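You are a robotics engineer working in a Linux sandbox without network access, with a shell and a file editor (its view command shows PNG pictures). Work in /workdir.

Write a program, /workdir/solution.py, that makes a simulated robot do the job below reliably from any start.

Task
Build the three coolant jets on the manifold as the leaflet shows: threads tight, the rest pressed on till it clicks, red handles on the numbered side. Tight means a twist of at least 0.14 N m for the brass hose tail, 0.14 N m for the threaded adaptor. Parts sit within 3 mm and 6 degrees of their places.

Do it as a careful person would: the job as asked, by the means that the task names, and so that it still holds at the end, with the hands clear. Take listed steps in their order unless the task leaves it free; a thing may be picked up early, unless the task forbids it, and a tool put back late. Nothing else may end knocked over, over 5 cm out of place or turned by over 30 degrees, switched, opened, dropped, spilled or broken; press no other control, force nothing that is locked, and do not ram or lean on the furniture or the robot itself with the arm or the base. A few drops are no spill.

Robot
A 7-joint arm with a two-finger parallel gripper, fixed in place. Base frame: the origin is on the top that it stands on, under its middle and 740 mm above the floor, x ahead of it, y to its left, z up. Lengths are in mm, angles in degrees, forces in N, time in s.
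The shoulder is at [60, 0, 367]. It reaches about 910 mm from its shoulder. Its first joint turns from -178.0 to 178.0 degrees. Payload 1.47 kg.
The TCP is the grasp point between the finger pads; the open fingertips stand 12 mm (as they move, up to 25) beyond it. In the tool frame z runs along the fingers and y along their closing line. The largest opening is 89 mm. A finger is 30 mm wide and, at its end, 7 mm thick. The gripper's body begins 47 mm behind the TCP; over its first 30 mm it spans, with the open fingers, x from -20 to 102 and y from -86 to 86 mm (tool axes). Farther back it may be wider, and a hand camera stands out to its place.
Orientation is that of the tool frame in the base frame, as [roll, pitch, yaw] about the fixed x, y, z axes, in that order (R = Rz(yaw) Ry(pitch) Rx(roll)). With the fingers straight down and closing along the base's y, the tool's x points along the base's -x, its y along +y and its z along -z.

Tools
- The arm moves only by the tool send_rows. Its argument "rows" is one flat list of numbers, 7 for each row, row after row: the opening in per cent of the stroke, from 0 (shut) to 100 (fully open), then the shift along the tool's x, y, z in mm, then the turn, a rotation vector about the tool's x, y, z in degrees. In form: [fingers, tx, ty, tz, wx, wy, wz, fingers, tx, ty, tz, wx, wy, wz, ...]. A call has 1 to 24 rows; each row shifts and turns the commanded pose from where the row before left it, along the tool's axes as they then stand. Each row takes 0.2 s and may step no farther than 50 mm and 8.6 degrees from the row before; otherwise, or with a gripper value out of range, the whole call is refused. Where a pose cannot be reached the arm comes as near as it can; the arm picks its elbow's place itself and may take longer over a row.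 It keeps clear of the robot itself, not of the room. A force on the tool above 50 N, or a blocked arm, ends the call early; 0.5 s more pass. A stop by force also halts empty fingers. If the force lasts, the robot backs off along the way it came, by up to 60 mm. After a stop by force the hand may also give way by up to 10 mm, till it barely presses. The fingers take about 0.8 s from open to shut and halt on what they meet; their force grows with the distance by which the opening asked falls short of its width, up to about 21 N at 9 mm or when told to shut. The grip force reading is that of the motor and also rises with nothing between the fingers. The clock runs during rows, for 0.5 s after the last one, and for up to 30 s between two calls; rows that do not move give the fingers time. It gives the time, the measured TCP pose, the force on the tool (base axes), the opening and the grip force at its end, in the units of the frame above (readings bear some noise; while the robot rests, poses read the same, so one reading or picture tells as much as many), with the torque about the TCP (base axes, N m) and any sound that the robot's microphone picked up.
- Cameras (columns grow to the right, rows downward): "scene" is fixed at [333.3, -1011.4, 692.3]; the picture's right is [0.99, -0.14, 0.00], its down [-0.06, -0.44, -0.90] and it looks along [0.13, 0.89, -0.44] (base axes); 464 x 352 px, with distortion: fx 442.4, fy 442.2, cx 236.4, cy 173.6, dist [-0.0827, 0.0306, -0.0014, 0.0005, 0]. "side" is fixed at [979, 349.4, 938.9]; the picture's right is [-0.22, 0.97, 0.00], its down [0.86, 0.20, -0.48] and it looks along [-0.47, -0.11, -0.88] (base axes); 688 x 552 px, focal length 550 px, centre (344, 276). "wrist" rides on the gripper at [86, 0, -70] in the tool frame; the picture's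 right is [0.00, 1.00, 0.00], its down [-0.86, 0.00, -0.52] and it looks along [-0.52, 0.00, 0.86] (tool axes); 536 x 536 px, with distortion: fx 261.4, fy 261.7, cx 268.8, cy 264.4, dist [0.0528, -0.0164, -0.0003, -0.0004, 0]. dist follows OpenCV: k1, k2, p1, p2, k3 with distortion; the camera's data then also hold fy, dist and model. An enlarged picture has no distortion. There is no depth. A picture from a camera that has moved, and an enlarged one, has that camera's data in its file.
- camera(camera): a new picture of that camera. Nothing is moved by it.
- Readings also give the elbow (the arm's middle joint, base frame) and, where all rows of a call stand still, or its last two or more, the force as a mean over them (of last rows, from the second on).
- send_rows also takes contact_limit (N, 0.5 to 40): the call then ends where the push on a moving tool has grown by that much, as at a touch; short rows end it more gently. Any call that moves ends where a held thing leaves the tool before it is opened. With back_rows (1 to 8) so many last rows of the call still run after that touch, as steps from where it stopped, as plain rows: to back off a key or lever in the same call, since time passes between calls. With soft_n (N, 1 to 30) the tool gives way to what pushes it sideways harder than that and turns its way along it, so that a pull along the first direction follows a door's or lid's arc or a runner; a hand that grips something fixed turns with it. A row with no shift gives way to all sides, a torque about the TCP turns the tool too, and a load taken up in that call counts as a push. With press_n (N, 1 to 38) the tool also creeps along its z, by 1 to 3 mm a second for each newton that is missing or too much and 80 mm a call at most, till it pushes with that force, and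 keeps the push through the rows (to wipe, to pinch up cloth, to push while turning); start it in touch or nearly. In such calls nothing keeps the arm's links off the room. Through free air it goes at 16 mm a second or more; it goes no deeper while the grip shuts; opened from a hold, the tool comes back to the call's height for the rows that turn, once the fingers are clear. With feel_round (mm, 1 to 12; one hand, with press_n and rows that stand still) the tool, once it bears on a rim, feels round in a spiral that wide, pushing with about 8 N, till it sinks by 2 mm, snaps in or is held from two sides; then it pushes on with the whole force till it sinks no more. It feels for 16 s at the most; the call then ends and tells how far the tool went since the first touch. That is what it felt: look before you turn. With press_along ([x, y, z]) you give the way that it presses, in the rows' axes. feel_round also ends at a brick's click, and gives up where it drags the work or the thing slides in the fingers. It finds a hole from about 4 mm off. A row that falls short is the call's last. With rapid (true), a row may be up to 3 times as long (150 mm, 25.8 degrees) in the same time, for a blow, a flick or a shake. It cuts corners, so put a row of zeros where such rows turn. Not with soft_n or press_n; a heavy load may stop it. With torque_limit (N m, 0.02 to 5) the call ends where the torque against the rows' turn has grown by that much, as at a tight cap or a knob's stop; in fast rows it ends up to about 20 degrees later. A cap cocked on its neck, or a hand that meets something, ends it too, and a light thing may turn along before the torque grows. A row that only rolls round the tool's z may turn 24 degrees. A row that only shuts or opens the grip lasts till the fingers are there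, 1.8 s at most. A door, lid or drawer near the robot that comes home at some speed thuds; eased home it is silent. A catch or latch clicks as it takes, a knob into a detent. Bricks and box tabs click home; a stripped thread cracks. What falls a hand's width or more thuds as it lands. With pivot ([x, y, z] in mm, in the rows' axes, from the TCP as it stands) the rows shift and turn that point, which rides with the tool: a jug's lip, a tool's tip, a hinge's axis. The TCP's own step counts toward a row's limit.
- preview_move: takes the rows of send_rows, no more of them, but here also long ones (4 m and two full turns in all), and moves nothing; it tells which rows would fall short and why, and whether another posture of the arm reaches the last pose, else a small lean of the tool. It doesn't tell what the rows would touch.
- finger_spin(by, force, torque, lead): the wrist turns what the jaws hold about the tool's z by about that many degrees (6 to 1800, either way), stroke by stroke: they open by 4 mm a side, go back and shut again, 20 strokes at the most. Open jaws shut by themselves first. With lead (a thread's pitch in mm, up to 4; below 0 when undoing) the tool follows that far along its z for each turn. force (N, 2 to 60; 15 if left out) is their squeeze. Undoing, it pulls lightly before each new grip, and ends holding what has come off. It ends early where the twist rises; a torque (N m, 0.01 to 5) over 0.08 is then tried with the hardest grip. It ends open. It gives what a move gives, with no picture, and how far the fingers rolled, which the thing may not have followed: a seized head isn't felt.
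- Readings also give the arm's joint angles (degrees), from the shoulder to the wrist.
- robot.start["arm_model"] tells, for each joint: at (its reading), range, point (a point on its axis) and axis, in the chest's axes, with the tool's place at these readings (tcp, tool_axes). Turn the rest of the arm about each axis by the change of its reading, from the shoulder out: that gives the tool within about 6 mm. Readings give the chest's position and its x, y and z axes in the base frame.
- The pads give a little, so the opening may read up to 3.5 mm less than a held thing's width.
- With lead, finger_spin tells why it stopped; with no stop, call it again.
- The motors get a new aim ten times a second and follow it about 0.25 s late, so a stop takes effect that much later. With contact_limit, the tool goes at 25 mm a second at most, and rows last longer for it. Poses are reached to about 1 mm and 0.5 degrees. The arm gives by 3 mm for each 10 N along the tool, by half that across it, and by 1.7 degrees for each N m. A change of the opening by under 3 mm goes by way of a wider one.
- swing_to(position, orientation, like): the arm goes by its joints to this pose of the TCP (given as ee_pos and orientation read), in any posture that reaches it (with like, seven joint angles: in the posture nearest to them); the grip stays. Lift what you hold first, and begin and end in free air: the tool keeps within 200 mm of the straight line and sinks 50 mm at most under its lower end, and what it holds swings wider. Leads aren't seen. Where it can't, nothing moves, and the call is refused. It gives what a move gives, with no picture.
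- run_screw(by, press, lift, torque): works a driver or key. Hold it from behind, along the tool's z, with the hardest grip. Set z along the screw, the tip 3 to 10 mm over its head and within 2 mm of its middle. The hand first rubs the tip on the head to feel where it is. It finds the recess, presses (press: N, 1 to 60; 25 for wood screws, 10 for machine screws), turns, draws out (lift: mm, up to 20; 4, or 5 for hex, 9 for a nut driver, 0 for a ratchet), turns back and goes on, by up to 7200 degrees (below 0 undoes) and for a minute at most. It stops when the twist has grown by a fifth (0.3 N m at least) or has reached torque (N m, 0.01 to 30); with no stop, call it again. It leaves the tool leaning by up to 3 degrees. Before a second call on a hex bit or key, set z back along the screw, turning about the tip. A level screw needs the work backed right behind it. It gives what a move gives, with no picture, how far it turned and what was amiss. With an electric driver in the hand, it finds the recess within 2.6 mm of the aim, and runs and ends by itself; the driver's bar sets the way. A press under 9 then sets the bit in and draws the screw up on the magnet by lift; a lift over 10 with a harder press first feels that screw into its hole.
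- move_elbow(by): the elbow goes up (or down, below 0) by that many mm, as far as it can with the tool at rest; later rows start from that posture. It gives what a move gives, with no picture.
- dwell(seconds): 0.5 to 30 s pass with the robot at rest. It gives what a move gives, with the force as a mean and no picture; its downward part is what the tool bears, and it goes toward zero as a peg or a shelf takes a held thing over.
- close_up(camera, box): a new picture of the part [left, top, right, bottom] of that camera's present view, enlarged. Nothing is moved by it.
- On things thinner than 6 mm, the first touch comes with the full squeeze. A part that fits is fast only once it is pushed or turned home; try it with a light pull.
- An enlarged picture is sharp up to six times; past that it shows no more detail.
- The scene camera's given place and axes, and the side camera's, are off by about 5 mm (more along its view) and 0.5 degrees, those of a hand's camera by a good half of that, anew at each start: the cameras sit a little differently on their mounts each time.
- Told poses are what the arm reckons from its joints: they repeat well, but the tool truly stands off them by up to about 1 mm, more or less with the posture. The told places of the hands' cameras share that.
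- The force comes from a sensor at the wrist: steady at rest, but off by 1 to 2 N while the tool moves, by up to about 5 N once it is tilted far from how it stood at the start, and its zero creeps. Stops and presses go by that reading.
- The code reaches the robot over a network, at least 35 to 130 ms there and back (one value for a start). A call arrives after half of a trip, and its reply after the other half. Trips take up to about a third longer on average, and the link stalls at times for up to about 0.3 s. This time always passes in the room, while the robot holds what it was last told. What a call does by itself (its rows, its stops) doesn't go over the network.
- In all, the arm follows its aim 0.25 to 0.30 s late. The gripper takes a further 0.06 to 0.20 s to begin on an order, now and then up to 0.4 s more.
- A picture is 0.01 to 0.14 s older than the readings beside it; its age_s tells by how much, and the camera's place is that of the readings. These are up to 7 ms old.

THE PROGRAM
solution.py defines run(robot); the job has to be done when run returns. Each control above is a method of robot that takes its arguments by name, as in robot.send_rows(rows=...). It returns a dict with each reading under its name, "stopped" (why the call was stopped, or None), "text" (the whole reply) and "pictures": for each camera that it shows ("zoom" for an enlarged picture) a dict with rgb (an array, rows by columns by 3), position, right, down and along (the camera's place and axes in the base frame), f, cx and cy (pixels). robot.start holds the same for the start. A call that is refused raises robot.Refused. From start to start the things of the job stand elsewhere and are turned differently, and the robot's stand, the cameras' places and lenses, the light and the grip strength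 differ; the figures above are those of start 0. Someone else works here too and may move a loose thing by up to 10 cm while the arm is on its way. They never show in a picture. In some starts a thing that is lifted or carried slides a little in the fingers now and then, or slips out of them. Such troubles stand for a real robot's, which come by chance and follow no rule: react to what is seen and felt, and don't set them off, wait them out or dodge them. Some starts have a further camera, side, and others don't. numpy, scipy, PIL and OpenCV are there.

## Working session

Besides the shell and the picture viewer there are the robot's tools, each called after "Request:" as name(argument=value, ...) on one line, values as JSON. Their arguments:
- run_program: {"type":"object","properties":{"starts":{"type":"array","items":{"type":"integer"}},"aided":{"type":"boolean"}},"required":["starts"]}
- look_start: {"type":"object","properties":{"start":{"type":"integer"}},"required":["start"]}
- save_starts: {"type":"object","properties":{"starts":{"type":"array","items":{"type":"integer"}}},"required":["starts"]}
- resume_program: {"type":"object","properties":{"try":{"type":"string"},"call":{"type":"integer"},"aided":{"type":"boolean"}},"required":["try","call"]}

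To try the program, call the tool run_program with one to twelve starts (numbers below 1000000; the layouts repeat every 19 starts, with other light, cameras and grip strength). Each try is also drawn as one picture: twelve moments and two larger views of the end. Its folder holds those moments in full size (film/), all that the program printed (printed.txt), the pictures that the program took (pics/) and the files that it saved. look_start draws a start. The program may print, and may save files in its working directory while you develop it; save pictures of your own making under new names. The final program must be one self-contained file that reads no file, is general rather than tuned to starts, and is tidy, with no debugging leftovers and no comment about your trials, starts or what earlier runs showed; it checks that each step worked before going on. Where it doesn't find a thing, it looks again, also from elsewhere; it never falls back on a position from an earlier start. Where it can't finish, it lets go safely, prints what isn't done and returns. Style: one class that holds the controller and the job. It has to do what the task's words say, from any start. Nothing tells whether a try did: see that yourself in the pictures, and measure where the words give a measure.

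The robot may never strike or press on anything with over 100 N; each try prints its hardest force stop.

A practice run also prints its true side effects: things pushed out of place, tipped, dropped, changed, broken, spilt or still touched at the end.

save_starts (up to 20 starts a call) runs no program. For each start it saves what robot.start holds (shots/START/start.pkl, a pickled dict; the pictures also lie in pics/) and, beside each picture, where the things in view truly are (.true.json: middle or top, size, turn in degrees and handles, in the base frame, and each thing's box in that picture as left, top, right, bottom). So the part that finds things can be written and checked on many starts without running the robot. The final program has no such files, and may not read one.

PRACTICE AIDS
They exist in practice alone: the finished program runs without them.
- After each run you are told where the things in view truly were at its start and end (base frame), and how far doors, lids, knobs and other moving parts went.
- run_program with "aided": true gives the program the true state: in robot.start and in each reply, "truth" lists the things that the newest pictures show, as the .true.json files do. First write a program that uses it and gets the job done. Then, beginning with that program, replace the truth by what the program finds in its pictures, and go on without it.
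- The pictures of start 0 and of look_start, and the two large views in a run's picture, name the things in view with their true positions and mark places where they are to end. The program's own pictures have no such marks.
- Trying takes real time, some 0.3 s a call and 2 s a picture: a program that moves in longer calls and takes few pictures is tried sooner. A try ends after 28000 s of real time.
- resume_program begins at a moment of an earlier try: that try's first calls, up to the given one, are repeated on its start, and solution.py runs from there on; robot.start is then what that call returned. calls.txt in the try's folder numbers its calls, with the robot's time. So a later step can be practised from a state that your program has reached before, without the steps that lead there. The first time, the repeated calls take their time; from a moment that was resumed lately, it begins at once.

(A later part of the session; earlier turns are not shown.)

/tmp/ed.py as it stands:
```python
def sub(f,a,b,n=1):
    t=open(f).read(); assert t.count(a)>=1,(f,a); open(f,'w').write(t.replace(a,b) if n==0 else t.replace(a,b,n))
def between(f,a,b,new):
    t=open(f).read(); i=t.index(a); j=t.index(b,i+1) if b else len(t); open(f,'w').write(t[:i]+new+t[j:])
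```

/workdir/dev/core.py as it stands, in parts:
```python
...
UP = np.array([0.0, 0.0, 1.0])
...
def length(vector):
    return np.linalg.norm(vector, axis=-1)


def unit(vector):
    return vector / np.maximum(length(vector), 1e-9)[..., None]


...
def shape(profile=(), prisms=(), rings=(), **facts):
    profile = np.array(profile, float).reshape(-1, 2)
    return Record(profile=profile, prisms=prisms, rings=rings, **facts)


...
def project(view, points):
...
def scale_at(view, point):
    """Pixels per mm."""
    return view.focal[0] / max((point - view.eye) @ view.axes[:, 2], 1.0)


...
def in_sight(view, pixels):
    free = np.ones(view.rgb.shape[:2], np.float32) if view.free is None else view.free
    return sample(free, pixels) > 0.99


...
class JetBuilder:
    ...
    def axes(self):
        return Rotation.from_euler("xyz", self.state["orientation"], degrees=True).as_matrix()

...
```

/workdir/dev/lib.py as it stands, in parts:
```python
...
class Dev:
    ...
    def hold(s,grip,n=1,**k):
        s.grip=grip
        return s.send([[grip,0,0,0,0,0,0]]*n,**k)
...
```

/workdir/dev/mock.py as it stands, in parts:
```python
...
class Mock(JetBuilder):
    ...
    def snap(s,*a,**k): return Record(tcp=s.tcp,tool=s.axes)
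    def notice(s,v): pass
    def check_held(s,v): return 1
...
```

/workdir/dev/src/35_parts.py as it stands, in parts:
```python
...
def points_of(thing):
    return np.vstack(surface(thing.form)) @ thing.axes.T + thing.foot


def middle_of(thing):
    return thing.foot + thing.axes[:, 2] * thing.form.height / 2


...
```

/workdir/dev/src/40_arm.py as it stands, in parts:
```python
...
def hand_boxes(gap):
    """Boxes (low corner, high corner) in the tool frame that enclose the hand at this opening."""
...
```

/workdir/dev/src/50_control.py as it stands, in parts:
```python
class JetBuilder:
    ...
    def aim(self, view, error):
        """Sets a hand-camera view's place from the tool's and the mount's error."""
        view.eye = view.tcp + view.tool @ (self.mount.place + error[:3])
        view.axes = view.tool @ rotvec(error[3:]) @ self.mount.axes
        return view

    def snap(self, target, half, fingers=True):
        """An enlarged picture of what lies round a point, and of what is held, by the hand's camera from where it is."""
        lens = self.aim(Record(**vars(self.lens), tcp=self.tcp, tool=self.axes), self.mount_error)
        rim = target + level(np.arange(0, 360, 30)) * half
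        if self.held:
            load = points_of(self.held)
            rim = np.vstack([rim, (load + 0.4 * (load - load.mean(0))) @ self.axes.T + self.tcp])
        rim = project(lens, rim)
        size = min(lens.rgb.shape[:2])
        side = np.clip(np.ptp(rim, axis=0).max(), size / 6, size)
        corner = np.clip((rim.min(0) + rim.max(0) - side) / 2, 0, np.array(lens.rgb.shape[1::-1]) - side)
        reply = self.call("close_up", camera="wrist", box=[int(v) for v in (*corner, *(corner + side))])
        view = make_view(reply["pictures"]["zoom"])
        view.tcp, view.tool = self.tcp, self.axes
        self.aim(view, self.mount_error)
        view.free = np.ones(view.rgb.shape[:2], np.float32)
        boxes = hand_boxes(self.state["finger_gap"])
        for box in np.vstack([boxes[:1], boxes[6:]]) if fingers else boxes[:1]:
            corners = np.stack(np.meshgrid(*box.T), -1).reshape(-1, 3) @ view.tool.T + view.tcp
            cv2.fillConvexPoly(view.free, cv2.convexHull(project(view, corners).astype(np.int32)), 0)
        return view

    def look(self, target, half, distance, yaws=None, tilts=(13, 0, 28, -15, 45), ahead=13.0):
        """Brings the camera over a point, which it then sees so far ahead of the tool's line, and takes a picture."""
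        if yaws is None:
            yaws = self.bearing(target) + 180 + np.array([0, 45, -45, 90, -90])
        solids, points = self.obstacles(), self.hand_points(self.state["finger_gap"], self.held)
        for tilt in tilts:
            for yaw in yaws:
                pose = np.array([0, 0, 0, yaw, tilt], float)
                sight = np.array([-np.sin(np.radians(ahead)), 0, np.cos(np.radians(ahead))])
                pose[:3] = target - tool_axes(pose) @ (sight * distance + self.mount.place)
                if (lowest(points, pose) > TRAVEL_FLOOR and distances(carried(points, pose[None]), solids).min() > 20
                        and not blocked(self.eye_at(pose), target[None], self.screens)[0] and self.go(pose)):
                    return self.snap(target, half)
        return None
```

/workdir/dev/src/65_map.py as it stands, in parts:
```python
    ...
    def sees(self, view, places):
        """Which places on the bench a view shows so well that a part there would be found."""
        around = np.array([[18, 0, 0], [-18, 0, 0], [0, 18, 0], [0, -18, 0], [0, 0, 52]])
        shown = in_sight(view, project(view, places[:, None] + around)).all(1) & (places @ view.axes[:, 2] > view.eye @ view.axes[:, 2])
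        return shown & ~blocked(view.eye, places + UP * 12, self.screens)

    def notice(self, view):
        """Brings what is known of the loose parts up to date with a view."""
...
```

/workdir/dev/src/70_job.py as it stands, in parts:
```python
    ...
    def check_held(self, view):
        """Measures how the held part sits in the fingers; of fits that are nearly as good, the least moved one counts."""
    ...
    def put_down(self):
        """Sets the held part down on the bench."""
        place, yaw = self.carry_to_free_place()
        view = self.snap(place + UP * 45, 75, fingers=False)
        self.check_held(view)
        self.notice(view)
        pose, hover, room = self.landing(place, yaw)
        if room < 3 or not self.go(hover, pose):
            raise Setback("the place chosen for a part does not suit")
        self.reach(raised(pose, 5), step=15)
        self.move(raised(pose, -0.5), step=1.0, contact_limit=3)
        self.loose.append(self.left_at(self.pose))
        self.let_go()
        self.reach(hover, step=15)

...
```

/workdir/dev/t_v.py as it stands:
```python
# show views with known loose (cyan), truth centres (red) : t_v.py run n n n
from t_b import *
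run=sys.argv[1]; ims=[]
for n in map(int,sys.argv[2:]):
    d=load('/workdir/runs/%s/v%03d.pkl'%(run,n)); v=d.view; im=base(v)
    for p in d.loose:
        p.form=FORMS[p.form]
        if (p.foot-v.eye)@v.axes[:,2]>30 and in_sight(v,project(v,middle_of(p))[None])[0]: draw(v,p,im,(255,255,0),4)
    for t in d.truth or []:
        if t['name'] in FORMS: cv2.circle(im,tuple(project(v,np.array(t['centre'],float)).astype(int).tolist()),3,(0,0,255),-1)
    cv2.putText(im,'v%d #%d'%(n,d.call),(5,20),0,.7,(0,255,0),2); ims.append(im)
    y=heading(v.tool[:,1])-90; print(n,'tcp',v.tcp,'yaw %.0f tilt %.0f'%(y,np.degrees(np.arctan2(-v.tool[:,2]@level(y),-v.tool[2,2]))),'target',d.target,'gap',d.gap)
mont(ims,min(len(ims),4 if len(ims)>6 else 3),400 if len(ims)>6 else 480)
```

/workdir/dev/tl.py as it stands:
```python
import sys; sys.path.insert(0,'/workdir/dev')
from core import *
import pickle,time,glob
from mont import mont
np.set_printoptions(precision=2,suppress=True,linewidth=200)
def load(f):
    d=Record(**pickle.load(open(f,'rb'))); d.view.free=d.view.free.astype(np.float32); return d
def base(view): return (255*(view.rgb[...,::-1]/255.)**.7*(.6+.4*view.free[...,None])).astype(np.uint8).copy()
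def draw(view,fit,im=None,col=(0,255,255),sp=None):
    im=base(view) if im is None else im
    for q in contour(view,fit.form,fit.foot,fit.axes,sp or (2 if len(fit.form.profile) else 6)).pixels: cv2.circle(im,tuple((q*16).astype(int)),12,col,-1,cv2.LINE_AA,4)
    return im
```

```bash
cd /workdir/dev; cat src/35_parts.py; python - <<'E'
from t_b import *
d=load('/workdir/runs/037_start207/v053.pkl'); v=d.view
for c in ([129,-174,26],[128,24,13]):
    c=np.array(c,float); print(scale_at(v,c),unit(c-v.eye),length(c-v.eye),project(v,c))
for p in d.loose: print(p.form,p.foot.round(),p.axes[2,2].round(2),round(p.score,2))
d=load('/workdir/runs/037_start207/v052.pkl'); v=d.view
for p in d.loose: print(p.form,p.foot.round(),p.axes[2,2].round(2),round(p.score,2))
d=load('/workdir/runs/037_start207/v051.pkl'); v=d.view
c=np.array([129,-174,26.]); print(scale_at(v,c),unit(c-v.eye),length(c-v.eye),project(v,c))
E
```

```text
# Parts in pictures

def surface(form):
    """Points round a shape, in its own frame: one convex group for each stretch of it."""
    rims = [level(np.arange(0, 360, 22.5)) * radius + UP * z for z, radius in form.profile]
    groups = [np.vstack(pair) for pair in zip(rims, rims[1:])]
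    return groups + [np.vstack([np.c_[corners, np.full(len(corners), z)] for z in ends])
                     for corners, *ends in form.prisms]


def points_of(thing):
    return np.vstack(surface(thing.form)) @ thing.axes.T + thing.foot


def middle_of(thing):
    return thing.foot + thing.axes[:, 2] * thing.form.height / 2


def lean_of(thing):
    return np.degrees(np.arccos(np.clip(thing.axes[2, 2], -1, 1)))


def standing(thing):
    return lean_of(thing) < 18


def core_of(thing):
    return thing.foot + np.outer(np.linspace(0.2, 0.8, 5) * thing.form.height, thing.axes[:, 2])


def apart(part, others):
    """Whether a part has a place of its own beside others."""
    return all(length(middle_of(part) - middle_of(other)) > 20
               and length(core_of(part)[:, None] - core_of(other)).min() > 12 for other in others)


def covered(view, groups):
    """The pixels that convex groups of points cover."""
    mask = np.zeros(view.rgb.shape[:2], np.uint8)
    for points in groups:
        points = points[(points - view.eye) @ view.axes[:, 2] > 15]
        if len(points) > 2:
            cv2.fillConvexPoly(mask, cv2.convexHull(project(view, points).round().astype(np.int32)), 1)
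    return mask


def silhouette(view, thing):
    return covered(view, [points @ thing.axes.T + thing.foot for points in surface(thing.form)])


def wholly_shown(view, thing):
    return in_sight(view, project(view, points_of(thing))).mean() > 0.85


def widened(mask, pixels):
    size = 2 * max(1, int(round(abs(pixels)))) + 1
    kernel = cv2.getStructuringElement(cv2.MORPH_ELLIPSE, (size, size))
    return (cv2.dilate if pixels > 0 else cv2.erode)(mask, kernel)


def yellowness(rgb):
    tones = tone(rgb)
    return tones[..., :2].mean(-1) - tones[..., 2]


def redness(rgb):
    tones = tone(rgb)
    return tones[..., 0] - 1.5 * tones[..., 1] + 0.5 * tones[..., 2]


def judge(view, thing):
    """A fit's score, lessened as far as the picture lacks the thing's colour at its place."""
    scale = scale_at(view, thing.foot)
    mask = silhouette(view, thing)
    body = view.rgb[widened(mask, -scale) * view.free > 0]
    around = view.rgb[(widened(mask, 12 * scale) - widened(mask, 3 * scale)) * view.free > 0]
    if len(body) < 20 or len(around) < 20:
        return 0.0
    yellow, green = np.median(yellowness(body)), np.median(greenness(body))
    light = np.median(tone(body).mean(1)) - np.median(tone(around).mean(1))
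    plain = yellow < 0.4 and abs(green) < 0.17
    share = {"yellow": yellow > 0.6, "green": green > 0.22 and yellow < 0.5,
             "grey": plain * (light + 0.68) / 0.3, "black": plain * -light / 0.2}[thing.form.colour]
    return thing.score * float(np.clip(share, 0, 1))


def busy_spots(view, scale, hidden):
    """Pixels round which edges run in all directions, as they do on a small part, the busiest first."""
    busy = 0
    for size in (scale, 1.6 * scale):
        field = gradients(view, 0.6 * size).field * (1 - hidden)[..., None]
        busy = np.maximum(busy, cv2.GaussianBlur(length(field), (0, 0), 6 * size)
                          - length(cv2.GaussianBlur(field, (0, 0), 6 * size)))
    peaks = (busy == cv2.dilate(busy, np.ones((int(10 * scale) * 2 + 1,) * 2))) & (busy > 0.2)
    return np.argwhere(peaks)[np.argsort(-busy[peaks])][:, ::-1].astype(float)


def likely_shapes(view, pixel, scale):
    """The shapes whose colour shows round a pixel."""
    mask = cv2.circle(np.zeros(view.rgb.shape[:2], np.uint8), pixel.astype(int).tolist(), int(13 * scale), 1, -1)
    patch = view.rgb[mask > 0]
    yellow = yellowness(patch) > 0.75
    green = (greenness(patch) > 0.27) & ~yellow
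    shapes = [TAIL, NOZZLE] * bool(yellow.mean() > 0.15) + [GREEN] * bool(green.mean() > 0.15)
    return shapes + [ADAPTOR, VALVE, GREY] * bool((yellow | green).mean() < 0.4)


def turn_handle(view, valve):
    """Turns a valve about its axis till its handle covers the red in the picture; tells how well it does."""
    red = np.clip((redness(view.rgb) - 0.35) * 4, 0, 1) * view.free
    *body, handle = surface(VALVE)
    hull = covered(view, [points @ valve.axes.T + valve.foot for points in body])
    reach = covered(view, [np.vstack([handle @ (valve.axes @ turn(2, by)).T for by in range(0, 360, 30)]) + valve.foot])
    red = red * widened(reach, 2)
    options = []
    for by in range(0, 360, 8):
        axes = valve.axes @ turn(2, by)
        mask = covered(view, [handle @ axes.T + valve.foot]) * view.free
        if (view.eye - middle_of(valve)) @ axes[:, 1] > 0:
            mask = mask * (1 - hull)
        options.append(((red * mask).sum() / (np.maximum(red, mask).sum() + 10), axes))
    overlap, valve.axes = max(options, key=lambda option: option[0])
    return overlap


def fit_standing(view, form, foot, reach):
    """The best fit of a part that stands upright near a place."""
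    yaws = range(0, 60, 15) if threaded(form) else [0]
    fit = seek(view, form, [(foot, turn(2, yaw)) for yaw in yaws], reach, grain=0.7)[0]
    fit = refine(view, form, fit.foot, fit.axes, np.eye(3)[:2], [UP] * threaded(form), reaches=(2, 1))
    if form is VALVE:
        turn_handle(view, fit)
    return refine(view, form, fit.foot, fit.axes, np.eye(3)[:2], [UP] * bool(form.symmetry), reaches=(1.2, 0.7, 0.5))


def fit_lying(view, form, middle, reach):
    """The best fit of a part that lies on its side near a place of the surface under it, or is propped up there."""
    def resting(fit):
        lowest = (np.vstack(surface(form)[:len(form.profile)]) @ fit.axes[2]).min() + fit.foot[2]
        at = middle_of(fit)
        fit.foot = fit.foot + on_plane(view, project(view, at), at[2] - lowest + middle[2]) - at
        return fit

    def lying(at, yaw, lean, roll):
        axes = turn(2, yaw) @ turn(1, lean) @ turn(2, roll)
        return resting(Record(form=form, foot=at - axes[:, 2] * form.height / 2, axes=axes)).foot, axes

    poses = [lying(middle + UP * 12, yaw, LYING_LEAN, 30) for yaw in range(0, 360, 15)]
    fits = []
    for rough in seek(view, form, poses, reach, spacing=2, grain=0.9, keep=3):
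        poses = [lying(middle_of(rough), heading(rough.axes[:, 2]) + by, lean, roll) for by in (-6, 6)
                 for lean in (LYING_LEAN, 78, 60, 115) for roll in (30, 0)[:1 + threaded(form)]]
        fit = seek(view, form, poses, 6, spacing=2, grain=0.7)[0]
        for reaches in ((2.5, 1.5), (1.2, 0.8), (0.7, 0.5)):
            turns = [UP, unit(np.cross(UP, fit.axes[:, 2]))] + [fit.axes[:, 2]] * bool(form.symmetry)
            fit = resting(refine(view, form, fit.foot, fit.axes, np.eye(3)[:2], turns, reaches=reaches))
            if form is VALVE and reaches[0] > 2:
                turn_handle(view, fit)
        fits.append(fit)
    return max(fits, key=lambda fit: fit.score)
1.0790292770126486 [-0.7  -0.68 -0.22] 498.2371092388961 [477.01 562.95]
1.2296066904900456 [-0.88 -0.36 -0.31] 395.84030623228347 [278.47 524.19]
long grey hose piece [102.  36.  13.] -0.01 0.71
short green hose piece [ 776. -174.    0.] 1.0 0.86
yellow nozzle [649. -51.   0.] 1.0 0.97
yellow nozzle [ 649. -108.    0.] 1.0 0.96
yellow nozzle [646.   4.   0.] 1.0 0.96
short green hose piece [506.  98.   0.] 1.0 0.86
long grey hose piece [ 130. -174.    0.] 1.0 0.86
short green hose piece [820.  34.   0.] 1.0 0.83
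long grey hose piece [214.  18.   0.] 1.0 0.71
long grey hose piece [104.  36.  13.] -0.02 0.66
short green hose piece [ 776. -174.    0.] 1.0 0.86
yellow nozzle [649. -51.   0.] 1.0 0.97
yellow nozzle [ 649. -108.    0.] 1.0 0.96
yellow nozzle [646.   4.   0.] 1.0 0.96
short green hose piece [506.  98.   0.] 1.0 0.86
long grey hose piece [ 130. -174.    0.] 1.0 0.86
short green hose piece [820.  34.   0.] 1.0 0.83
1.3945828601157724 [-0.41 -0.23 -0.88] 430.0990331906642 [ 11.7  525.35]
```

```bash
cd /workdir/dev; python - <<'E'
from t_b import *
for n in (46,47,48,49,50):
    d=load('/workdir/runs/039_start207/v%03d.pkl'%n); v=d.view
    c=np.array([129,-174,26.]); print(n,round(scale_at(v,c),2),unit(c-v.eye).round(2),length(c-v.eye).round(),project(v,c).round(),[(p.foot.round().tolist(),p.axes[2,2].round(2),round(getattr(p,'score',0),2)) for p in d.loose if 'grey' in p.form])
E
python t_v.py 039_start207 46 47 49
```

```text
46 0.95 [-0.74 -0.63 -0.21] 528.0 [453. 468.] [([102.0, 36.0, 13.0], np.float64(-0.01), 0.71), ([130.0, -174.0, 0.0], np.float64(1.0), 0.86)]
47 2.11 [-0.72 -0.63 -0.29] 520.0 [662. 989.] [([92.0, -210.0, 16.0], np.float64(-0.13), 0.66), ([419.0, 125.0, 0.0], np.float64(1.0), 0)]
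48 4.81 [-0.77 -0.24 -0.6 ] 366.0 [1624. -756.] [([92.0, -210.0, 16.0], np.float64(-0.13), 0.66)]
49 7.02 [-0.74 -0.23 -0.63] 377.0 [ 2248. -1068.] [([92.0, -210.0, 16.0], np.float64(-0.13), 0.66)]
50 2.7 [ 0.8   0.52 -0.29] 209.0 [309. 473.] [([92.0, -210.0, 16.0], np.float64(-0.13), 0.66)]
46 tcp [418.1 124.7 102.9] yaw -161 tilt -24 target [419.27 125.28  45.  ] gap 25.6
47 tcp [419.4 124.6 105.4] yaw -161 tilt -0 target [419.17 124.96  26.25] gap 41.6
49 tcp [409.6   1.3 188.2] yaw -270 tilt 1 target [409.78  -0.13 116.88] gap 41.6
```

View /workdir/m1.png

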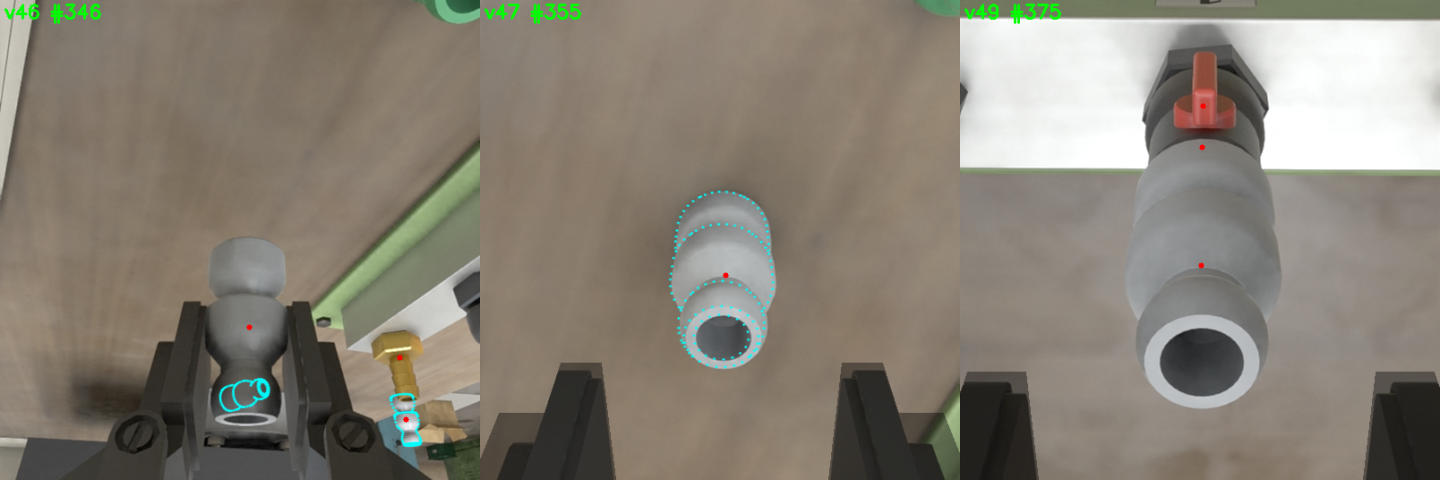

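```bash
cd /workdir/dev; cat > /tmp/e4.py <<'E'
import sys; sys.path.insert(0,'/tmp')
from ed import *
J='/workdir/dev/src/70_job.py'; C='/workdir/dev/src/50_control.py'; P='/workdir/dev/src/35_parts.py'; M='/workdir/dev/src/65_map.py'
between(C,'''        self.aim(view, self.mount_error)
        view.free = np.ones''','''    def look(self''','''        return self.masked(self.aim(view, self.mount_error), fingers)

    def masked(self, view, fingers=True):
        """Marks in a view what the hand's body hides, and if asked, the fingers with what they hold."""
        boxes = hand_boxes(self.state["finger_gap"])
        groups = [np.stack(np.meshgrid(*box.T), -1).reshape(-1, 3) for box in (boxes[0], *boxes[6:])]
        if self.held:
            groups.append(points_of(self.held))
        view.free, view.cache = np.ones(view.rgb.shape[:2], np.float32), {}
        for points in groups if fingers else groups[:1]:
            pixels = project(view, points @ view.tool.T + view.tcp)
            cv2.fillConvexPoly(view.free, cv2.convexHull(pixels.astype(np.int32)), 0)
        return view

''')
sub(J,'''        self.check_held(view)
        self.notice(view)''','''        self.check_held(view)
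        self.notice(self.masked(view))''')
sub(P,'''def wholly_shown(view, thing):
    return in_sight(view, project(view, points_of(thing))).mean() > 0.85
''','''def overlooks(view, places):
    """Which places lie ahead of a camera, and steeply enough under it to tell how a part sits there."""
    rays = unit(places - view.eye)
    return (rays @ view.axes[:, 2] > 0) & (rays[..., 2] < -0.29)


def wholly_shown(view, thing):
    return overlooks(view, middle_of(thing)) and in_sight(view, project(view, points_of(thing))).mean() > 0.85
''')
sub(M,'''.all(1) & (places @ view.axes[:, 2] > view.eye @ view.axes[:, 2])
''','''.all(1) & overlooks(view, places + UP * 30)
''')
E
python /tmp/e4.py; sh build.sh; sed -i 's/    def notice(s,v): pass/    def notice(s,v): pass\n    def masked(s,v): return v/' mock.py
python - <<'E'
from t_b import *
# elevation of the aimed-at part in all pick views so far
import re
el=[]
for f in glob.glob('/workdir/runs/03[0-9]_*/log.txt')+glob.glob('/workdir/runs/02[6-9]_*/log.txt'):
    for m in re.finditer(r' pick v(\d+) .*pose \[([^\]]*)\]',open(f).read()):
        t=float(m[2].split()[1])
        if t<-20:
            try: d=load(f[:-7]+'v%03d.pkl'%int(m[1]))
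            except Exception: continue
            el.append((round(float(unit(d.target-d.view.eye)[2]),2),t))
print(sorted(el)[::-1][:25],len(el))
E
```

```text
[(-0.47, -34.0), (-0.48, -34.0), (-0.48, -34.0), (-0.5, -34.0), (-0.53, -40.0), (-0.56, -24.0), (-0.59, -24.0), (-0.6, -29.3), (-0.6, -34.4), (-0.6, -38.0), (-0.61, -24.0), (-0.61, -27.7), (-0.61, -33.8), (-0.61, -34.0), (-0.62, -24.0), (-0.63, -24.0), (-0.63, -24.0), (-0.64, -24.0), (-0.64, -24.0), (-0.64, -27.5), (-0.65, -24.0), (-0.65, -27.6), (-0.66, -24.0), (-0.66, -24.0), (-0.66, -24.0)] 47
```

Request:
resume_program(try="037_start207", call=376, aided=true)

```text
start 207: the program ran to its end; ended at 1160 s after 141 calls; force stops 0; side effects: none; picture: runs/040_start207/film.png
truly, at the start (base frame, mm): brass hose tail middle [343.0, -183.0, 23.0], turned 84.0 degrees; threaded adaptor middle [728.0, -72.0, 18.0], turned -4.0 degrees; threaded adaptor middle [498.0, -182.0, 18.0], turned 106.0 degrees; threaded adaptor middle [405.0, -172.0, 18.0], turned 40.0 degrees; coolant valve middle [272.0, -167.0, 25.0], turned -80.0 degrees; coolant valve middle [207.0, -91.0, 25.0], turned -55.0 degrees; coolant valve middle [191.0, 120.0, 25.0], turned 7.0 degrees; long grey hose piece middle [215.0, 16.0, 26.0], turned -42.0 degrees; long grey hose piece middle [271.0, -25.0, 26.0], turned -157.0 degrees; long grey hose piece middle [129.0, -174.0, 26.0], turned -16.0 degrees; short green hose piece middle [776.0, -175.0, 16.0], turned -102.0 degrees; short green hose piece middle [506.0, 99.0, 16.0], turned -81.0 degrees; short green hose piece middle [821.0, 34.0, 16.0], turned -2.0 degrees; yellow nozzle middle [649.0, -52.0, 19.0], turned 152.0 degrees; yellow nozzle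 middle [647.0, 3.0, 19.0], turned 161.0 degrees; yellow nozzle middle [649.0, -108.0, 19.0], turned 43.0 degrees
truly, at the end (base frame, mm): brass hose tail middle [340.0, 0.0, 49.0], turned -142.0 degrees; threaded adaptor middle [550.0, 0.0, 44.0], turned 37.0 degrees; threaded adaptor middle [480.0, 0.0, 44.0], turned 156.0 degrees; threaded adaptor middle [410.0, 0.0, 44.0], turned 96.0 degrees; coolant valve middle [410.0, -4.0, 76.0], turned 0.0 degrees; coolant valve middle [480.0, -5.0, 76.0], turned -1.0 degrees; coolant valve middle [550.0, -5.0, 76.0], turned -1.0 degrees; long grey hose piece middle [410.0, 0.0, 116.0], turned -142.0 degrees; long grey hose piece middle [480.0, 0.0, 116.0], turned 70.0 degrees; long grey hose piece middle [550.0, 0.0, 116.0], turned -26.0 degrees; short green hose piece middle [776.0, -175.0, 16.0], turned -102.0 degrees; short green hose piece middle [506.0, 99.0, 16.0], turned -81.0 degrees; short green hose piece middle [821.0, 34.0, 16.0], turned -2.0 degrees; yellow nozzle middle [649.0, -52.0, 19.0], turned 152.0 degrees; yellow nozzle middle [647.0, 3.0, 19.0], turned 161.0 degrees; yellow nozzle middle [649.0, -108.0, 19.0], turned 43.0 degrees
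```

```bash
cd /workdir; cut -c1-200 runs/040_start207/log.txt | tail -n +12 | head -60
```

```text
J [ -1.1 -21.4   1.  138.9   0.6  52.5  -0.6] [459.8   0.9 340.  180.2  10.1]
== long grey hose piece 1 #343 t=965 real=30
 held v46 0.79 moved [ 1.7 -0.1  3.2] J [10, 24, 10, 125, -5, 56, 4] err [-0.8  0.3  0.6] yaw 4/-38.0 tilt 1.3/1
   #350 send_r [417.9, 124.5, 45.7] [0.1, 0.1, 0.7] 25.6 ['TOUCH']
 put #352 [419.4 125.1   0. ]
 pick v47 #360 [419.3 124.9   0. ] 0.85 err [-0.7 -0.1  0.2] yaw 0/-37.0 tilt 0.0/0 | pose [195.   0.] gt 0 direct gap 25.6 foot [-0.   0.1 44.2]
 held v48 0.83 moved [ 0.5 -0.1 -0.8] J [2, -6, -2, 153, 0, 33, 90] err [0.1 0.3 1. ] yaw -105/-142.0 tilt 0.7/0
   #372 send_r [409.6, 0.6, 134.2] [-0.3, 0.1, 2.8] 25.6 ['heard: snap']
  push True 9 peak [2.5 2.4] at [ 0.1 -0.6  0.8] left [0.1 0.  2.4]
 top v49 #376 (array([0.1, 0. , 0.8]), 'err [-0.4  0.2  1. ] yaw -0/-142.0 tilt 0.3/0')
== long grey hose piece 2 #376 t=1011 real=103
 pick v50 #385 [104.2  35.6  12.6] 0.71 err [-0.1  0.2  0.2] yaw 62/-115.0 tilt 88.6/90 | pose [154.2 -44.6] gt 44 RELAY gap 19.6 foot [-22.2  -0.1  54.2]
 held v51 0.76 moved [-0.1 -0.2  0.2] J [7, 11, 39, 155, -82, 51, 158] err [-0.7  0.3  2.3] yaw -8/175.0 tilt 0.6/1
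   #393 send_r [356.7, 138.3, 56.5] [-0.5, 0.2, 0.9] 19.6 ['TOUCH']
 put #395 [374.9 124.2   0. ]
    swing_to [ 11. -20.  35. 154. -47.  47. 117.] -> [  0. -21.  -0. 138.   0.  53.   0.] [4.0, 0.1, 659.1] t 1053.4
 pick v52 #407 [374.7 123.8   0. ] 0.87 err [-1.3 -0.2  0.2] yaw 0/175.0 tilt 0.0/0 | pose [195.   0.] gt 0 direct gap 26.0 foot [-0.7  0.  43.3]
 held v53 0.84 moved [ 0.7 -0.1 -0.7] J [6, 6, -6, 139, 1, 35, 89] err [-0.6  0.4  0.5] yaw -105/70.0 tilt 0.4/0
   #421 send_r [479.5, 0.3, 133.4] [0.3, -0.9, 3.2] 26.0 ['heard: snap']
  push True 9 peak [1.1 2.8] at [ 0.  -0.6  0.8] left [ 1.1 -0.3  0.6]
 top v54 #425 (array([ 0.3,  0. , -0. ]), 'err [-0.2  0.3  0.2] yaw 0/70.0 tilt 0.3/0')
== long grey hose piece 3 #425 t=1088 real=194
 pick v55 #433 [ 129.2 -172.9    0. ] 0.76 err [0.2 1.1 0.2] yaw 0/-16.0 tilt 0.0/0 | pose [105. -24.] gt -24 RELAY gap 25.6 foot [18.2  0.  39.1]
 held v56 0.79 moved [ 0.7 -0.1  0.1] J [36, 19, -14, 134, 6, 52, -4] err [-1.1  0.4  0.2] yaw 97/79.0 tilt 1.2/1
   #440 send_r [371.7, 124.2, 43.7] [0.4, 0.2, 0.9] 25.2 ['TOUCH']
 put #442 [373.5 125.    0. ]
 pick v57 #450 [373.8 125.    0. ] 0.88 err [-1.2  0.   0.2] yaw 0/79.0 tilt 0.0/0 | pose [195.   0.] gt 0 direct gap 26.0 foot [ 0.1 -0.  44.1]
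 held v58 0.82 moved [ 0.9 -0.1 -0.8] J [22, 18, -23, 123, 11, 40, 82] err [-0.1  0.2  0.4] yaw -105/-26.0 tilt 0.5/0
   #463 send_r [549.3, 1.1, 134.0] [0.9, -0.7, 3.2] 26.0 ['heard: snap']
  push True 9 peak [0.8 3.1] at [-0.2 -0.4  0.7] left [ 0.  -0.1  3.1]
 top v59 #467 (array([0.3, 0. , 0. ]), 'err [-0.2  0.4  0.3] yaw 0/-26.0 tilt 0.3/0')
real 1159.5
```

```bash
cd /workdir/dev; cat src/20_shapes.py src/60_survey.py src/99_run.py; awk 'length>125{print FILENAME": "FNR": "length}' core.py; python - <<'E'
import ast,re,collections
t=open('core.py').read(); tree=ast.parse(t)
words=collections.Counter(re.findall(r'[A-Za-z_]\w*',t))
for n in ast.walk(tree):
    if isinstance(n,(ast.FunctionDef,ast.ClassDef)) and words[n.name]<2: print('unused',n.name)
    if isinstance(n,ast.FunctionDef):
        st=[x.id for x in ast.walk(n) if isinstance(x,ast.Name) and isinstance(x.ctx,ast.Store)]+[a.arg for a in n.args.args]
        ld={x.id for x in ast.walk(n) if isinstance(x,ast.Name) and isinstance(x.ctx,ast.Load)}
        for v in set(st)-ld-{'_','self'}: print('unused local',n.name,v)
for n in tree.body:
    if isinstance(n,ast.Assign):
        for x in ast.walk(n.targets[0]):
            if isinstance(x,ast.Name) and words[x.id]<2: print('unused const',x.id)
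    if isinstance(n,(ast.Import,ast.ImportFrom)):
        for a in n.names:
            if words[a.asname or a.name]<2: print('unused import',a.name)
E
```

```text
# Shapes: a turned profile of (z, radius), prisms of (corners, z from, z to), rings of (x, z, radius)

def ball(centre):
    return [(centre + z, np.sqrt(9.75 ** 2 - z * z)) for z in (-6.5, -4.6, -2.4, 0, 2, 3.8, 5.3)]


def socket(z):
    return [(z, 12.2), (z + 1.5, 12.75), (z + 9, 12.75), (z + 13, 11.3), (z + 17.7, 7.3)]


def oblong(half_x, half_y, y=0.0):
    return np.array([[half_x, y - half_y], [half_x, y + half_y], [-half_x, y + half_y], [-half_x, y - half_y]])


def shape(profile=(), prisms=(), rings=(), **facts):
    profile = np.array(profile, float).reshape(-1, 2)
    return Record(profile=profile, prisms=prisms, rings=rings, **facts)


def part_shape(name, colour, profile, bore, prisms=(), **facts):
    height, rim = profile[-1]
    return shape(profile, prisms, [(0, height, rim), (0, height, bore)], name=name, colour=colour,
                 height=height, **facts)


HEXAGON = level(30.0 + 60 * np.arange(6))[:, :2] * 12.5 / np.cos(np.pi / 6)
THREAD = [(0, 7.3), (1, 7.8), (10, 7.8)]
BARBS = [(21, 5.6), (25.9, 5.6), (26, 6.6), (33, 5.6), (33.1, 6.6), (40, 5.6), (40.1, 6.6), (46.6, 5.6)]

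# A part's grip is the height of the fingertips over its foot, its lean one from which it rights itself.
TAIL = part_shape("brass hose tail", "yellow", THREAD + BARBS, 4.3, [(HEXAGON, 10, 21)],
                  symmetry=60, grip=12, lean=8)
ADAPTOR = part_shape("threaded adaptor", "black", THREAD + [(21, 7.3)] + ball(31.2), 6, [(HEXAGON, 10, 21)],
                     symmetry=60, grip=12, lean=8)
VALVE = part_shape("coolant valve", "black",
                   socket(0)[:-1] + [(14, 11.4), (32.5, 11.4), (34.5, 9.8), (34.6, 7.3)] + ball(45.2), 6,
                   [(oblong(2.5, 3.6, -16.9), 14.5, 35.5)], symmetry=360, grip=16, lean=12)
GREY = part_shape("long grey hose piece", "grey", socket(0) + [(20.4, 8.5)] + socket(20.5) + ball(47.2), 6,
                  symmetry=0, grip=19, lean=12)
GREEN = part_shape("short green hose piece", "green", socket(0) + ball(26.7), 6, symmetry=0, grip=2, lean=24)
NOZZLE = part_shape("yellow nozzle", "yellow", socket(0) + [(38, 4.2)], 2.9, symmetry=0, grip=2, lean=30)
STEPS = [(TAIL, [0])] + [(form, [1, 2, 3]) for form in (ADAPTOR, VALVE, GREY, GREEN, NOZZLE)]

MANIFOLD = shape(prisms=[(oblong(159.5, 34.2), 0, PLATE_TOP), (oblong(129.5, 18.7), PLATE_TOP, BLOCK_TOP)],
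                 rings=[(PORT_PITCH * (i - 1.5), BLOCK_TOP, 9.0) for i in range(4)])
PORT = shape(rings=[(0, 0, 9.0)])
STRIP = shape(prisms=[(oblong(112.5, 20), 0, STRIP_TOP)],
              rings=[(57.5 * (i - 1.5), STRIP_TOP, 8.7) for i in range(4)])
LEAFLET = shape(prisms=[(oblong(210.5, 151, 151), -0.3, 0)], lean=60.0)


def threaded(form):
    return form.symmetry == 60


def inside(form, points):
    """Which points, in the shape's own frame, lie within it."""
    z = points[..., 2]
    hit = np.zeros(z.shape, bool)
    if len(form.profile):
        radius = np.interp(z, *form.profile.T, left=0, right=0)
        hit |= length(points[..., :2]) < radius - 0.15
    for corners, low, high in form.prisms:
        sides = unit(np.roll(corners, -1, 0) - corners)
        normals = np.c_[sides[:, 1], -sides[:, 0]]
        within = (points[..., :2] @ normals.T < (corners * normals).sum(1) - 0.15).all(-1)
        hit |= within & (z > low + 0.15) & (z < high - 0.15)
    return hit


def outline(form, eye, spacing):
    """Points and tangents of the edges that show from eye, all in the shape's own frame."""
    points, tangents = [], []

    def circle(x, z, radius):
        way = level(np.linspace(0, 360, max(16, int(2 * np.pi * radius / min(spacing, 2))), endpoint=False))
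        return way * radius + [x, 0, z], np.cross(UP, way) * 2 * np.pi * radius / len(way), way

    def line(a, b):
        count = max(1, int(round(length(b - a) / spacing)))
        points.append(a + np.outer((np.arange(count) + 0.5) / count, b - a))
        tangents.append(np.tile((b - a) / count, (count, 1)))

    for x, z, radius in form.rings:
        if eye[2] > z:
            rim, along, _ = circle(x, z, radius)
            points.append(rim)
            tangents.append(along)
    if len(form.profile):
        steps = np.diff(np.vstack([[0, 0], form.profile, [form.height, 0]]), axis=0)
        for i, (z, radius) in enumerate(form.profile):
            (dz0, dr0), (dz1, dr1) = steps[i], steps[i + 1]
            faint = np.hypot(dz0, dr0) < 1.05
            if dr0 * dz1 > dr1 * dz0 and not faint and not (dz1 == 0 and eye[2] > z):
                rim, along, way = circle(0, z, radius)
                below = ((way * dz0 - UP * dr0) * (eye - rim)).sum(1) > 0
                above = ((way * dz1 - UP * dr1) * (eye - rim)).sum(1) > 0
                keep = (below != above) | (below & above & (i == 0))
                points.append(rim[keep])
                tangents.append(along[keep])
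            if dz1 > 0.5:
                cosine = (radius - dr1 / dz1 * (z - eye[2])) / max(length(eye[:2]), 1e-6)
                for side in (1, -1) if abs(cosine) < 1 else ():
                    way = level(heading(eye) + side * np.degrees(np.arccos(cosine)))
                    line(way * radius + UP * z, way * (radius + dr1) + UP * (z + dz1))
    for corners, low, high in form.prisms:
        corners = np.c_[corners, np.zeros(len(corners))]
        following = np.roll(corners, -1, 0)
        facing = (np.cross(following - corners, UP) * (eye - corners)).sum(1) > 0
        for i, (a, b) in enumerate(zip(corners, following)):
            if facing[i] or eye[2] > high:
                line(a + UP * high, b + UP * high)
            if facing[i] or eye[2] < low:
                line(a + UP * low, b + UP * low)
            if facing[i] != facing[i - 1]:
                line(a + UP * low, a + UP * high)
    points, tangents = np.vstack(points), np.vstack(tangents)
    rays = points[:, None] + unit(eye - points)[:, None] * np.arange(0.8, 50, 1.5)[:, None]
    shown = ~inside(form, rays).any(1)
    return points[shown], tangents[shown]

    # Finding the manifold and the fixed things

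    def find_manifold(self):
        bars = [bar for picture in self.robot.start["pictures"].values()
                for bar in green_bars(make_view(picture), self.shoulder)]
        bars.sort(key=lambda bar: -bar[0])
        self.take_posture(np.clip(self.bearing(bars[0][1]), -75, 75) if bars else 0.0)
        for sideways in (0, 60, -60, 120, -120, None):
            for _, middle, yaw in bars[:4]:
                view = self.look(middle, 230, 480)
                if view is None:
                    continue
                poses = [(middle, turn(2, yaw + by)) for by in np.arange(-15, 15.1, 1.5)]
                fit = seek(view, MANIFOLD, poses, 90, spacing=6, grain=1.8)[0]
                fit = refine(view, MANIFOLD, fit.foot, fit.axes, np.eye(3), [UP], 4, (6, 4, 2.5, 1.5))
                if fit.score > 0.45:
                    return fit, view
            if sideways is not None:
                self.move(np.r_[self.pose[:3], self.bearing(self.tcp) + 180 + sideways, 10])
                bars = green_bars(self.snap(self.tcp * [1, 1, 0], 2000), self.shoulder)
        return None, None

    def calibrate(self, fit, views):
        """Fits the manifold's place and the error of the camera's mount to several views together."""
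        def manifold(values):
            return np.r_[values[:2], 0], turn(2, values[2])

        def errors(values):
            foot, axes = manifold(values)
            parts = [((project(self.aim(view, values[3:]), edges.points @ axes.T + foot) - found)
                      * edges.normals).sum(1) * np.sqrt(weights * len(weights)) / scale_at(view, foot)
                     for view, (edges, found, weights) in zip(views, observed)]
            return np.concatenate(parts + [values[3:] * [0.1, 0.1, 0.1, 2, 2, 2]])

        values = np.r_[fit.foot[:2], heading(fit.axes[:, 0]), self.mount_error]
        foot, axes = manifold(values)
        fits = []
        for view in views:
            rough = seek(view, MANIFOLD, [(foot, axes)], 14, spacing=4, grain=1.2)[0]
            fits.append(refine(view, MANIFOLD, rough.foot, axes, np.eye(3), [UP], 4, (4, 3, 2, 1.2)))
        for reach in (1.5, 1.2, 1.0):
            observed = []
            for view, each in zip(views, fits):
                edges = contour(view, MANIFOLD, each.foot, each.axes, 4)
                observed.append((edges, *nearest_edges(view, edges, 1.0, 1.5 + reach * scale_at(view, foot))))
            values = least_squares(errors, values, loss="soft_l1", f_scale=0.4).x
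            errors(values)
            foot, axes = manifold(values)
            fits = [Record(form=MANIFOLD, foot=foot, axes=axes)] * len(views)
        self.mount_error = values[3:]
        return fits[0]

    @staticmethod
    def lettering(view, manifold, side):
        """How strongly the block's long face on this side (1 or -1) shows dark signs under the ports."""
        along, z = np.meshgrid(np.arange(-14, 14, 0.5), np.arange(13, 31, 0.5))
        contrasts = []
        for x, _, _ in MANIFOLD.rings:
            face = np.dstack([along + x, np.full(z.shape, side * 18.7), z])
            pixels = project(view, face @ manifold.axes.T + manifold.foot)
            if in_sight(view, pixels).all():
                patch = cv2.GaussianBlur(sample(tone(view.rgb).mean(2), pixels), (0, 0), 1)
                contrasts.append(np.median(patch) - np.percentile(patch, 3))
        return np.median(contrasts) if contrasts else 0.0

    def find_leaflet(self):
        """Finds the leaflet, and bars the room behind it and beyond the work for the hand and the arm."""
        foot, axes = self.manifold.foot, self.manifold.axes
        poses = [(foot + axes[:, 1] * 190, axes @ turn(2, by) @ turn(0, LEAFLET.lean)) for by in np.arange(-24, 24.1, 2)]
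        for sideways in (0, 25, -25):
            yaws = heading(axes[:, 1]) + sideways + np.array([0, 20, -20, 40, -40])
            view = self.look(foot + axes @ [0, 230, 80], 330, 480, yaws, (0, 10, -15), 28)
            if view is None:
                continue
            fit = seek(view, LEAFLET, poses, 130, spacing=8, grain=2.5)[0]
            fit = refine(view, LEAFLET, fit.foot, fit.axes, np.eye(3)[:2], [UP], 6, (12, 8, 5, 3))
            if fit.score > 0.4:
                self.leaflet = fit
                self.fixtures.append(solid(fit.foot + fit.axes @ [0, 150, -70], (215, 156, 72), fit.axes))
                depth = (fit.foot - foot) @ axes[:, 1] + 200
                break
        else:
            depth = 150
        along = (self.shoulder - foot) @ axes[:, 0]
        self.bounds = [solid(foot + axes @ [0, depth + 200, 0], (2000, 200, 2000), axes)]
        self.bounds += [solid(foot + axes[:, 0] * side * (max(590, side * along + 250) + 200), (200, 2000, 2000), axes)
                        for side in (1, -1)]

    def find_fixtures(self):
        """Finds the manifold, its numbered side, and the strip and the leaflet beside it."""
        fit, first = self.find_manifold()
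        if fit is None:
            return False
        close = {}
        for side, end in ((1, 1), (1, -1), (-1, -1), (-1, 1)):
            yaws = heading(fit.axes[:, 0]) + side * 90 + np.array([0, 20, -20, 40, -40, 60, -60])
            middle = fit.foot * [1, 1, 0] + fit.axes[:, 0] * end * 85 + UP * 25
            close[side, end] = self.look(middle, 90, 200, yaws, (0, -10, 10, 25), 29)
        close = {place: view for place, view in close.items() if view}
        if len(close) < 2:
            return False
        manifold = self.calibrate(fit, [first, *close.values()])
        if sum(side * (self.lettering(view, manifold, -side) - 0.2) for (side, _), view in close.items()) < 0:
            manifold.axes = manifold.axes @ turn(2, 180)
        self.manifold = manifold
        self.fixtures = solids_of(manifold)
        poses = [(manifold.foot - manifold.axes[:, 1] * 100, manifold.axes @ turn(2, by)) for by in range(-12, 13, 2)]
        strip = seek(first, STRIP, poses, 60, spacing=5, grain=1.8)[0]
        strip = refine(first, STRIP, strip.foot, strip.axes, np.eye(3)[:2], [UP], 4, (5, 3, 2, 1.5))
        if strip.score > 0.4:
            self.strip = strip
            self.fixtures += solids_of(strip)
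        self.ports = [Record(place=manifold.foot + manifold.axes @ [x, 0, z], parts=[]) for x, z, _ in MANIFOLD.rings]
        self.find_leaflet()
        return True


def run(robot):
    JetBuilder(robot).run()
core.py: 694: 134
core.py: 1018: 129
core.py: 1042: 135
core.py: 1475: 128
unused __init__
```

```bash
cd /workdir/dev; awk 'length>120{print FNR": "$0}' core.py
```

```text
694:     for tilt in (0, 12, -12, 24, -24, 34, -34, 44, -42, 54, 60, *np.arange(0, form.lean + 1, 4) + MOST_TILT, 90, 106, 125, -90, -106):
698:         for height in np.arange(-14, 30, 4) if lays else np.union1d(np.arange(2, 42, 4 if abs(tilt) < 60 else 2), form.grip):
710:                     grips.append(Record(tilt=tilt, foot=foot, width=width, direct=direct, lays=lays, ends=False, cost=cost))
1018:         outward = [np.r_[self.shoulder + max(self.radius(start), 360) * level(self.bearing(start) + by), start[3] + by, start[4]]
1042:         way = max((np.vstack([np.linspace(start, joints, 11)[1:], np.linspace(joints, goal, 11)[1:]]) for joints in between), key=room)
1086:         """An enlarged picture of what lies round a point, and of what is held, by the hand's camera from where it is."""
1196:         poses = [(foot + axes[:, 1] * 190, axes @ turn(2, by) @ turn(0, LEAFLET.lean)) for by in np.arange(-24, 24.1, 2)]
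1434:         raise Setback(f"no way was found to take a {part.form.name}", self.shove(part) if self.misses > 1 else part.foot)
1475:         """Takes a loose part, after a last look at it from close by; one that keeps showing from afar only is taken as seen."""
1498:                            width=self.state["finger_gap"], tilt=grasp.pose[4], direct=grasp.grip.direct and standing(part))
1504:         """Measures how the held part sits in the fingers; of fits that are nearly as good, the least moved one counts."""
1530:             best = refine(view, VALVE, best.foot, best.axes, tool.T, [tool[:, 1], best.axes[:, 2]], reaches=(1.2, 0.7, 0.5))
1561:         """Free places between the holes of the strip and the block, where a far tilted hand is above the other parts."""
1582:         """Brings the held part over a place from which it can be taken in a better grip; gives the place and the yaw."""
1759:         """Brings the open fingers down round a part on the manifold, at about this yaw; gives the height they came from."""
1820:         """Checks the part that went on last, and works on it till it is fast and rightly turned; tells whether it is."""
```

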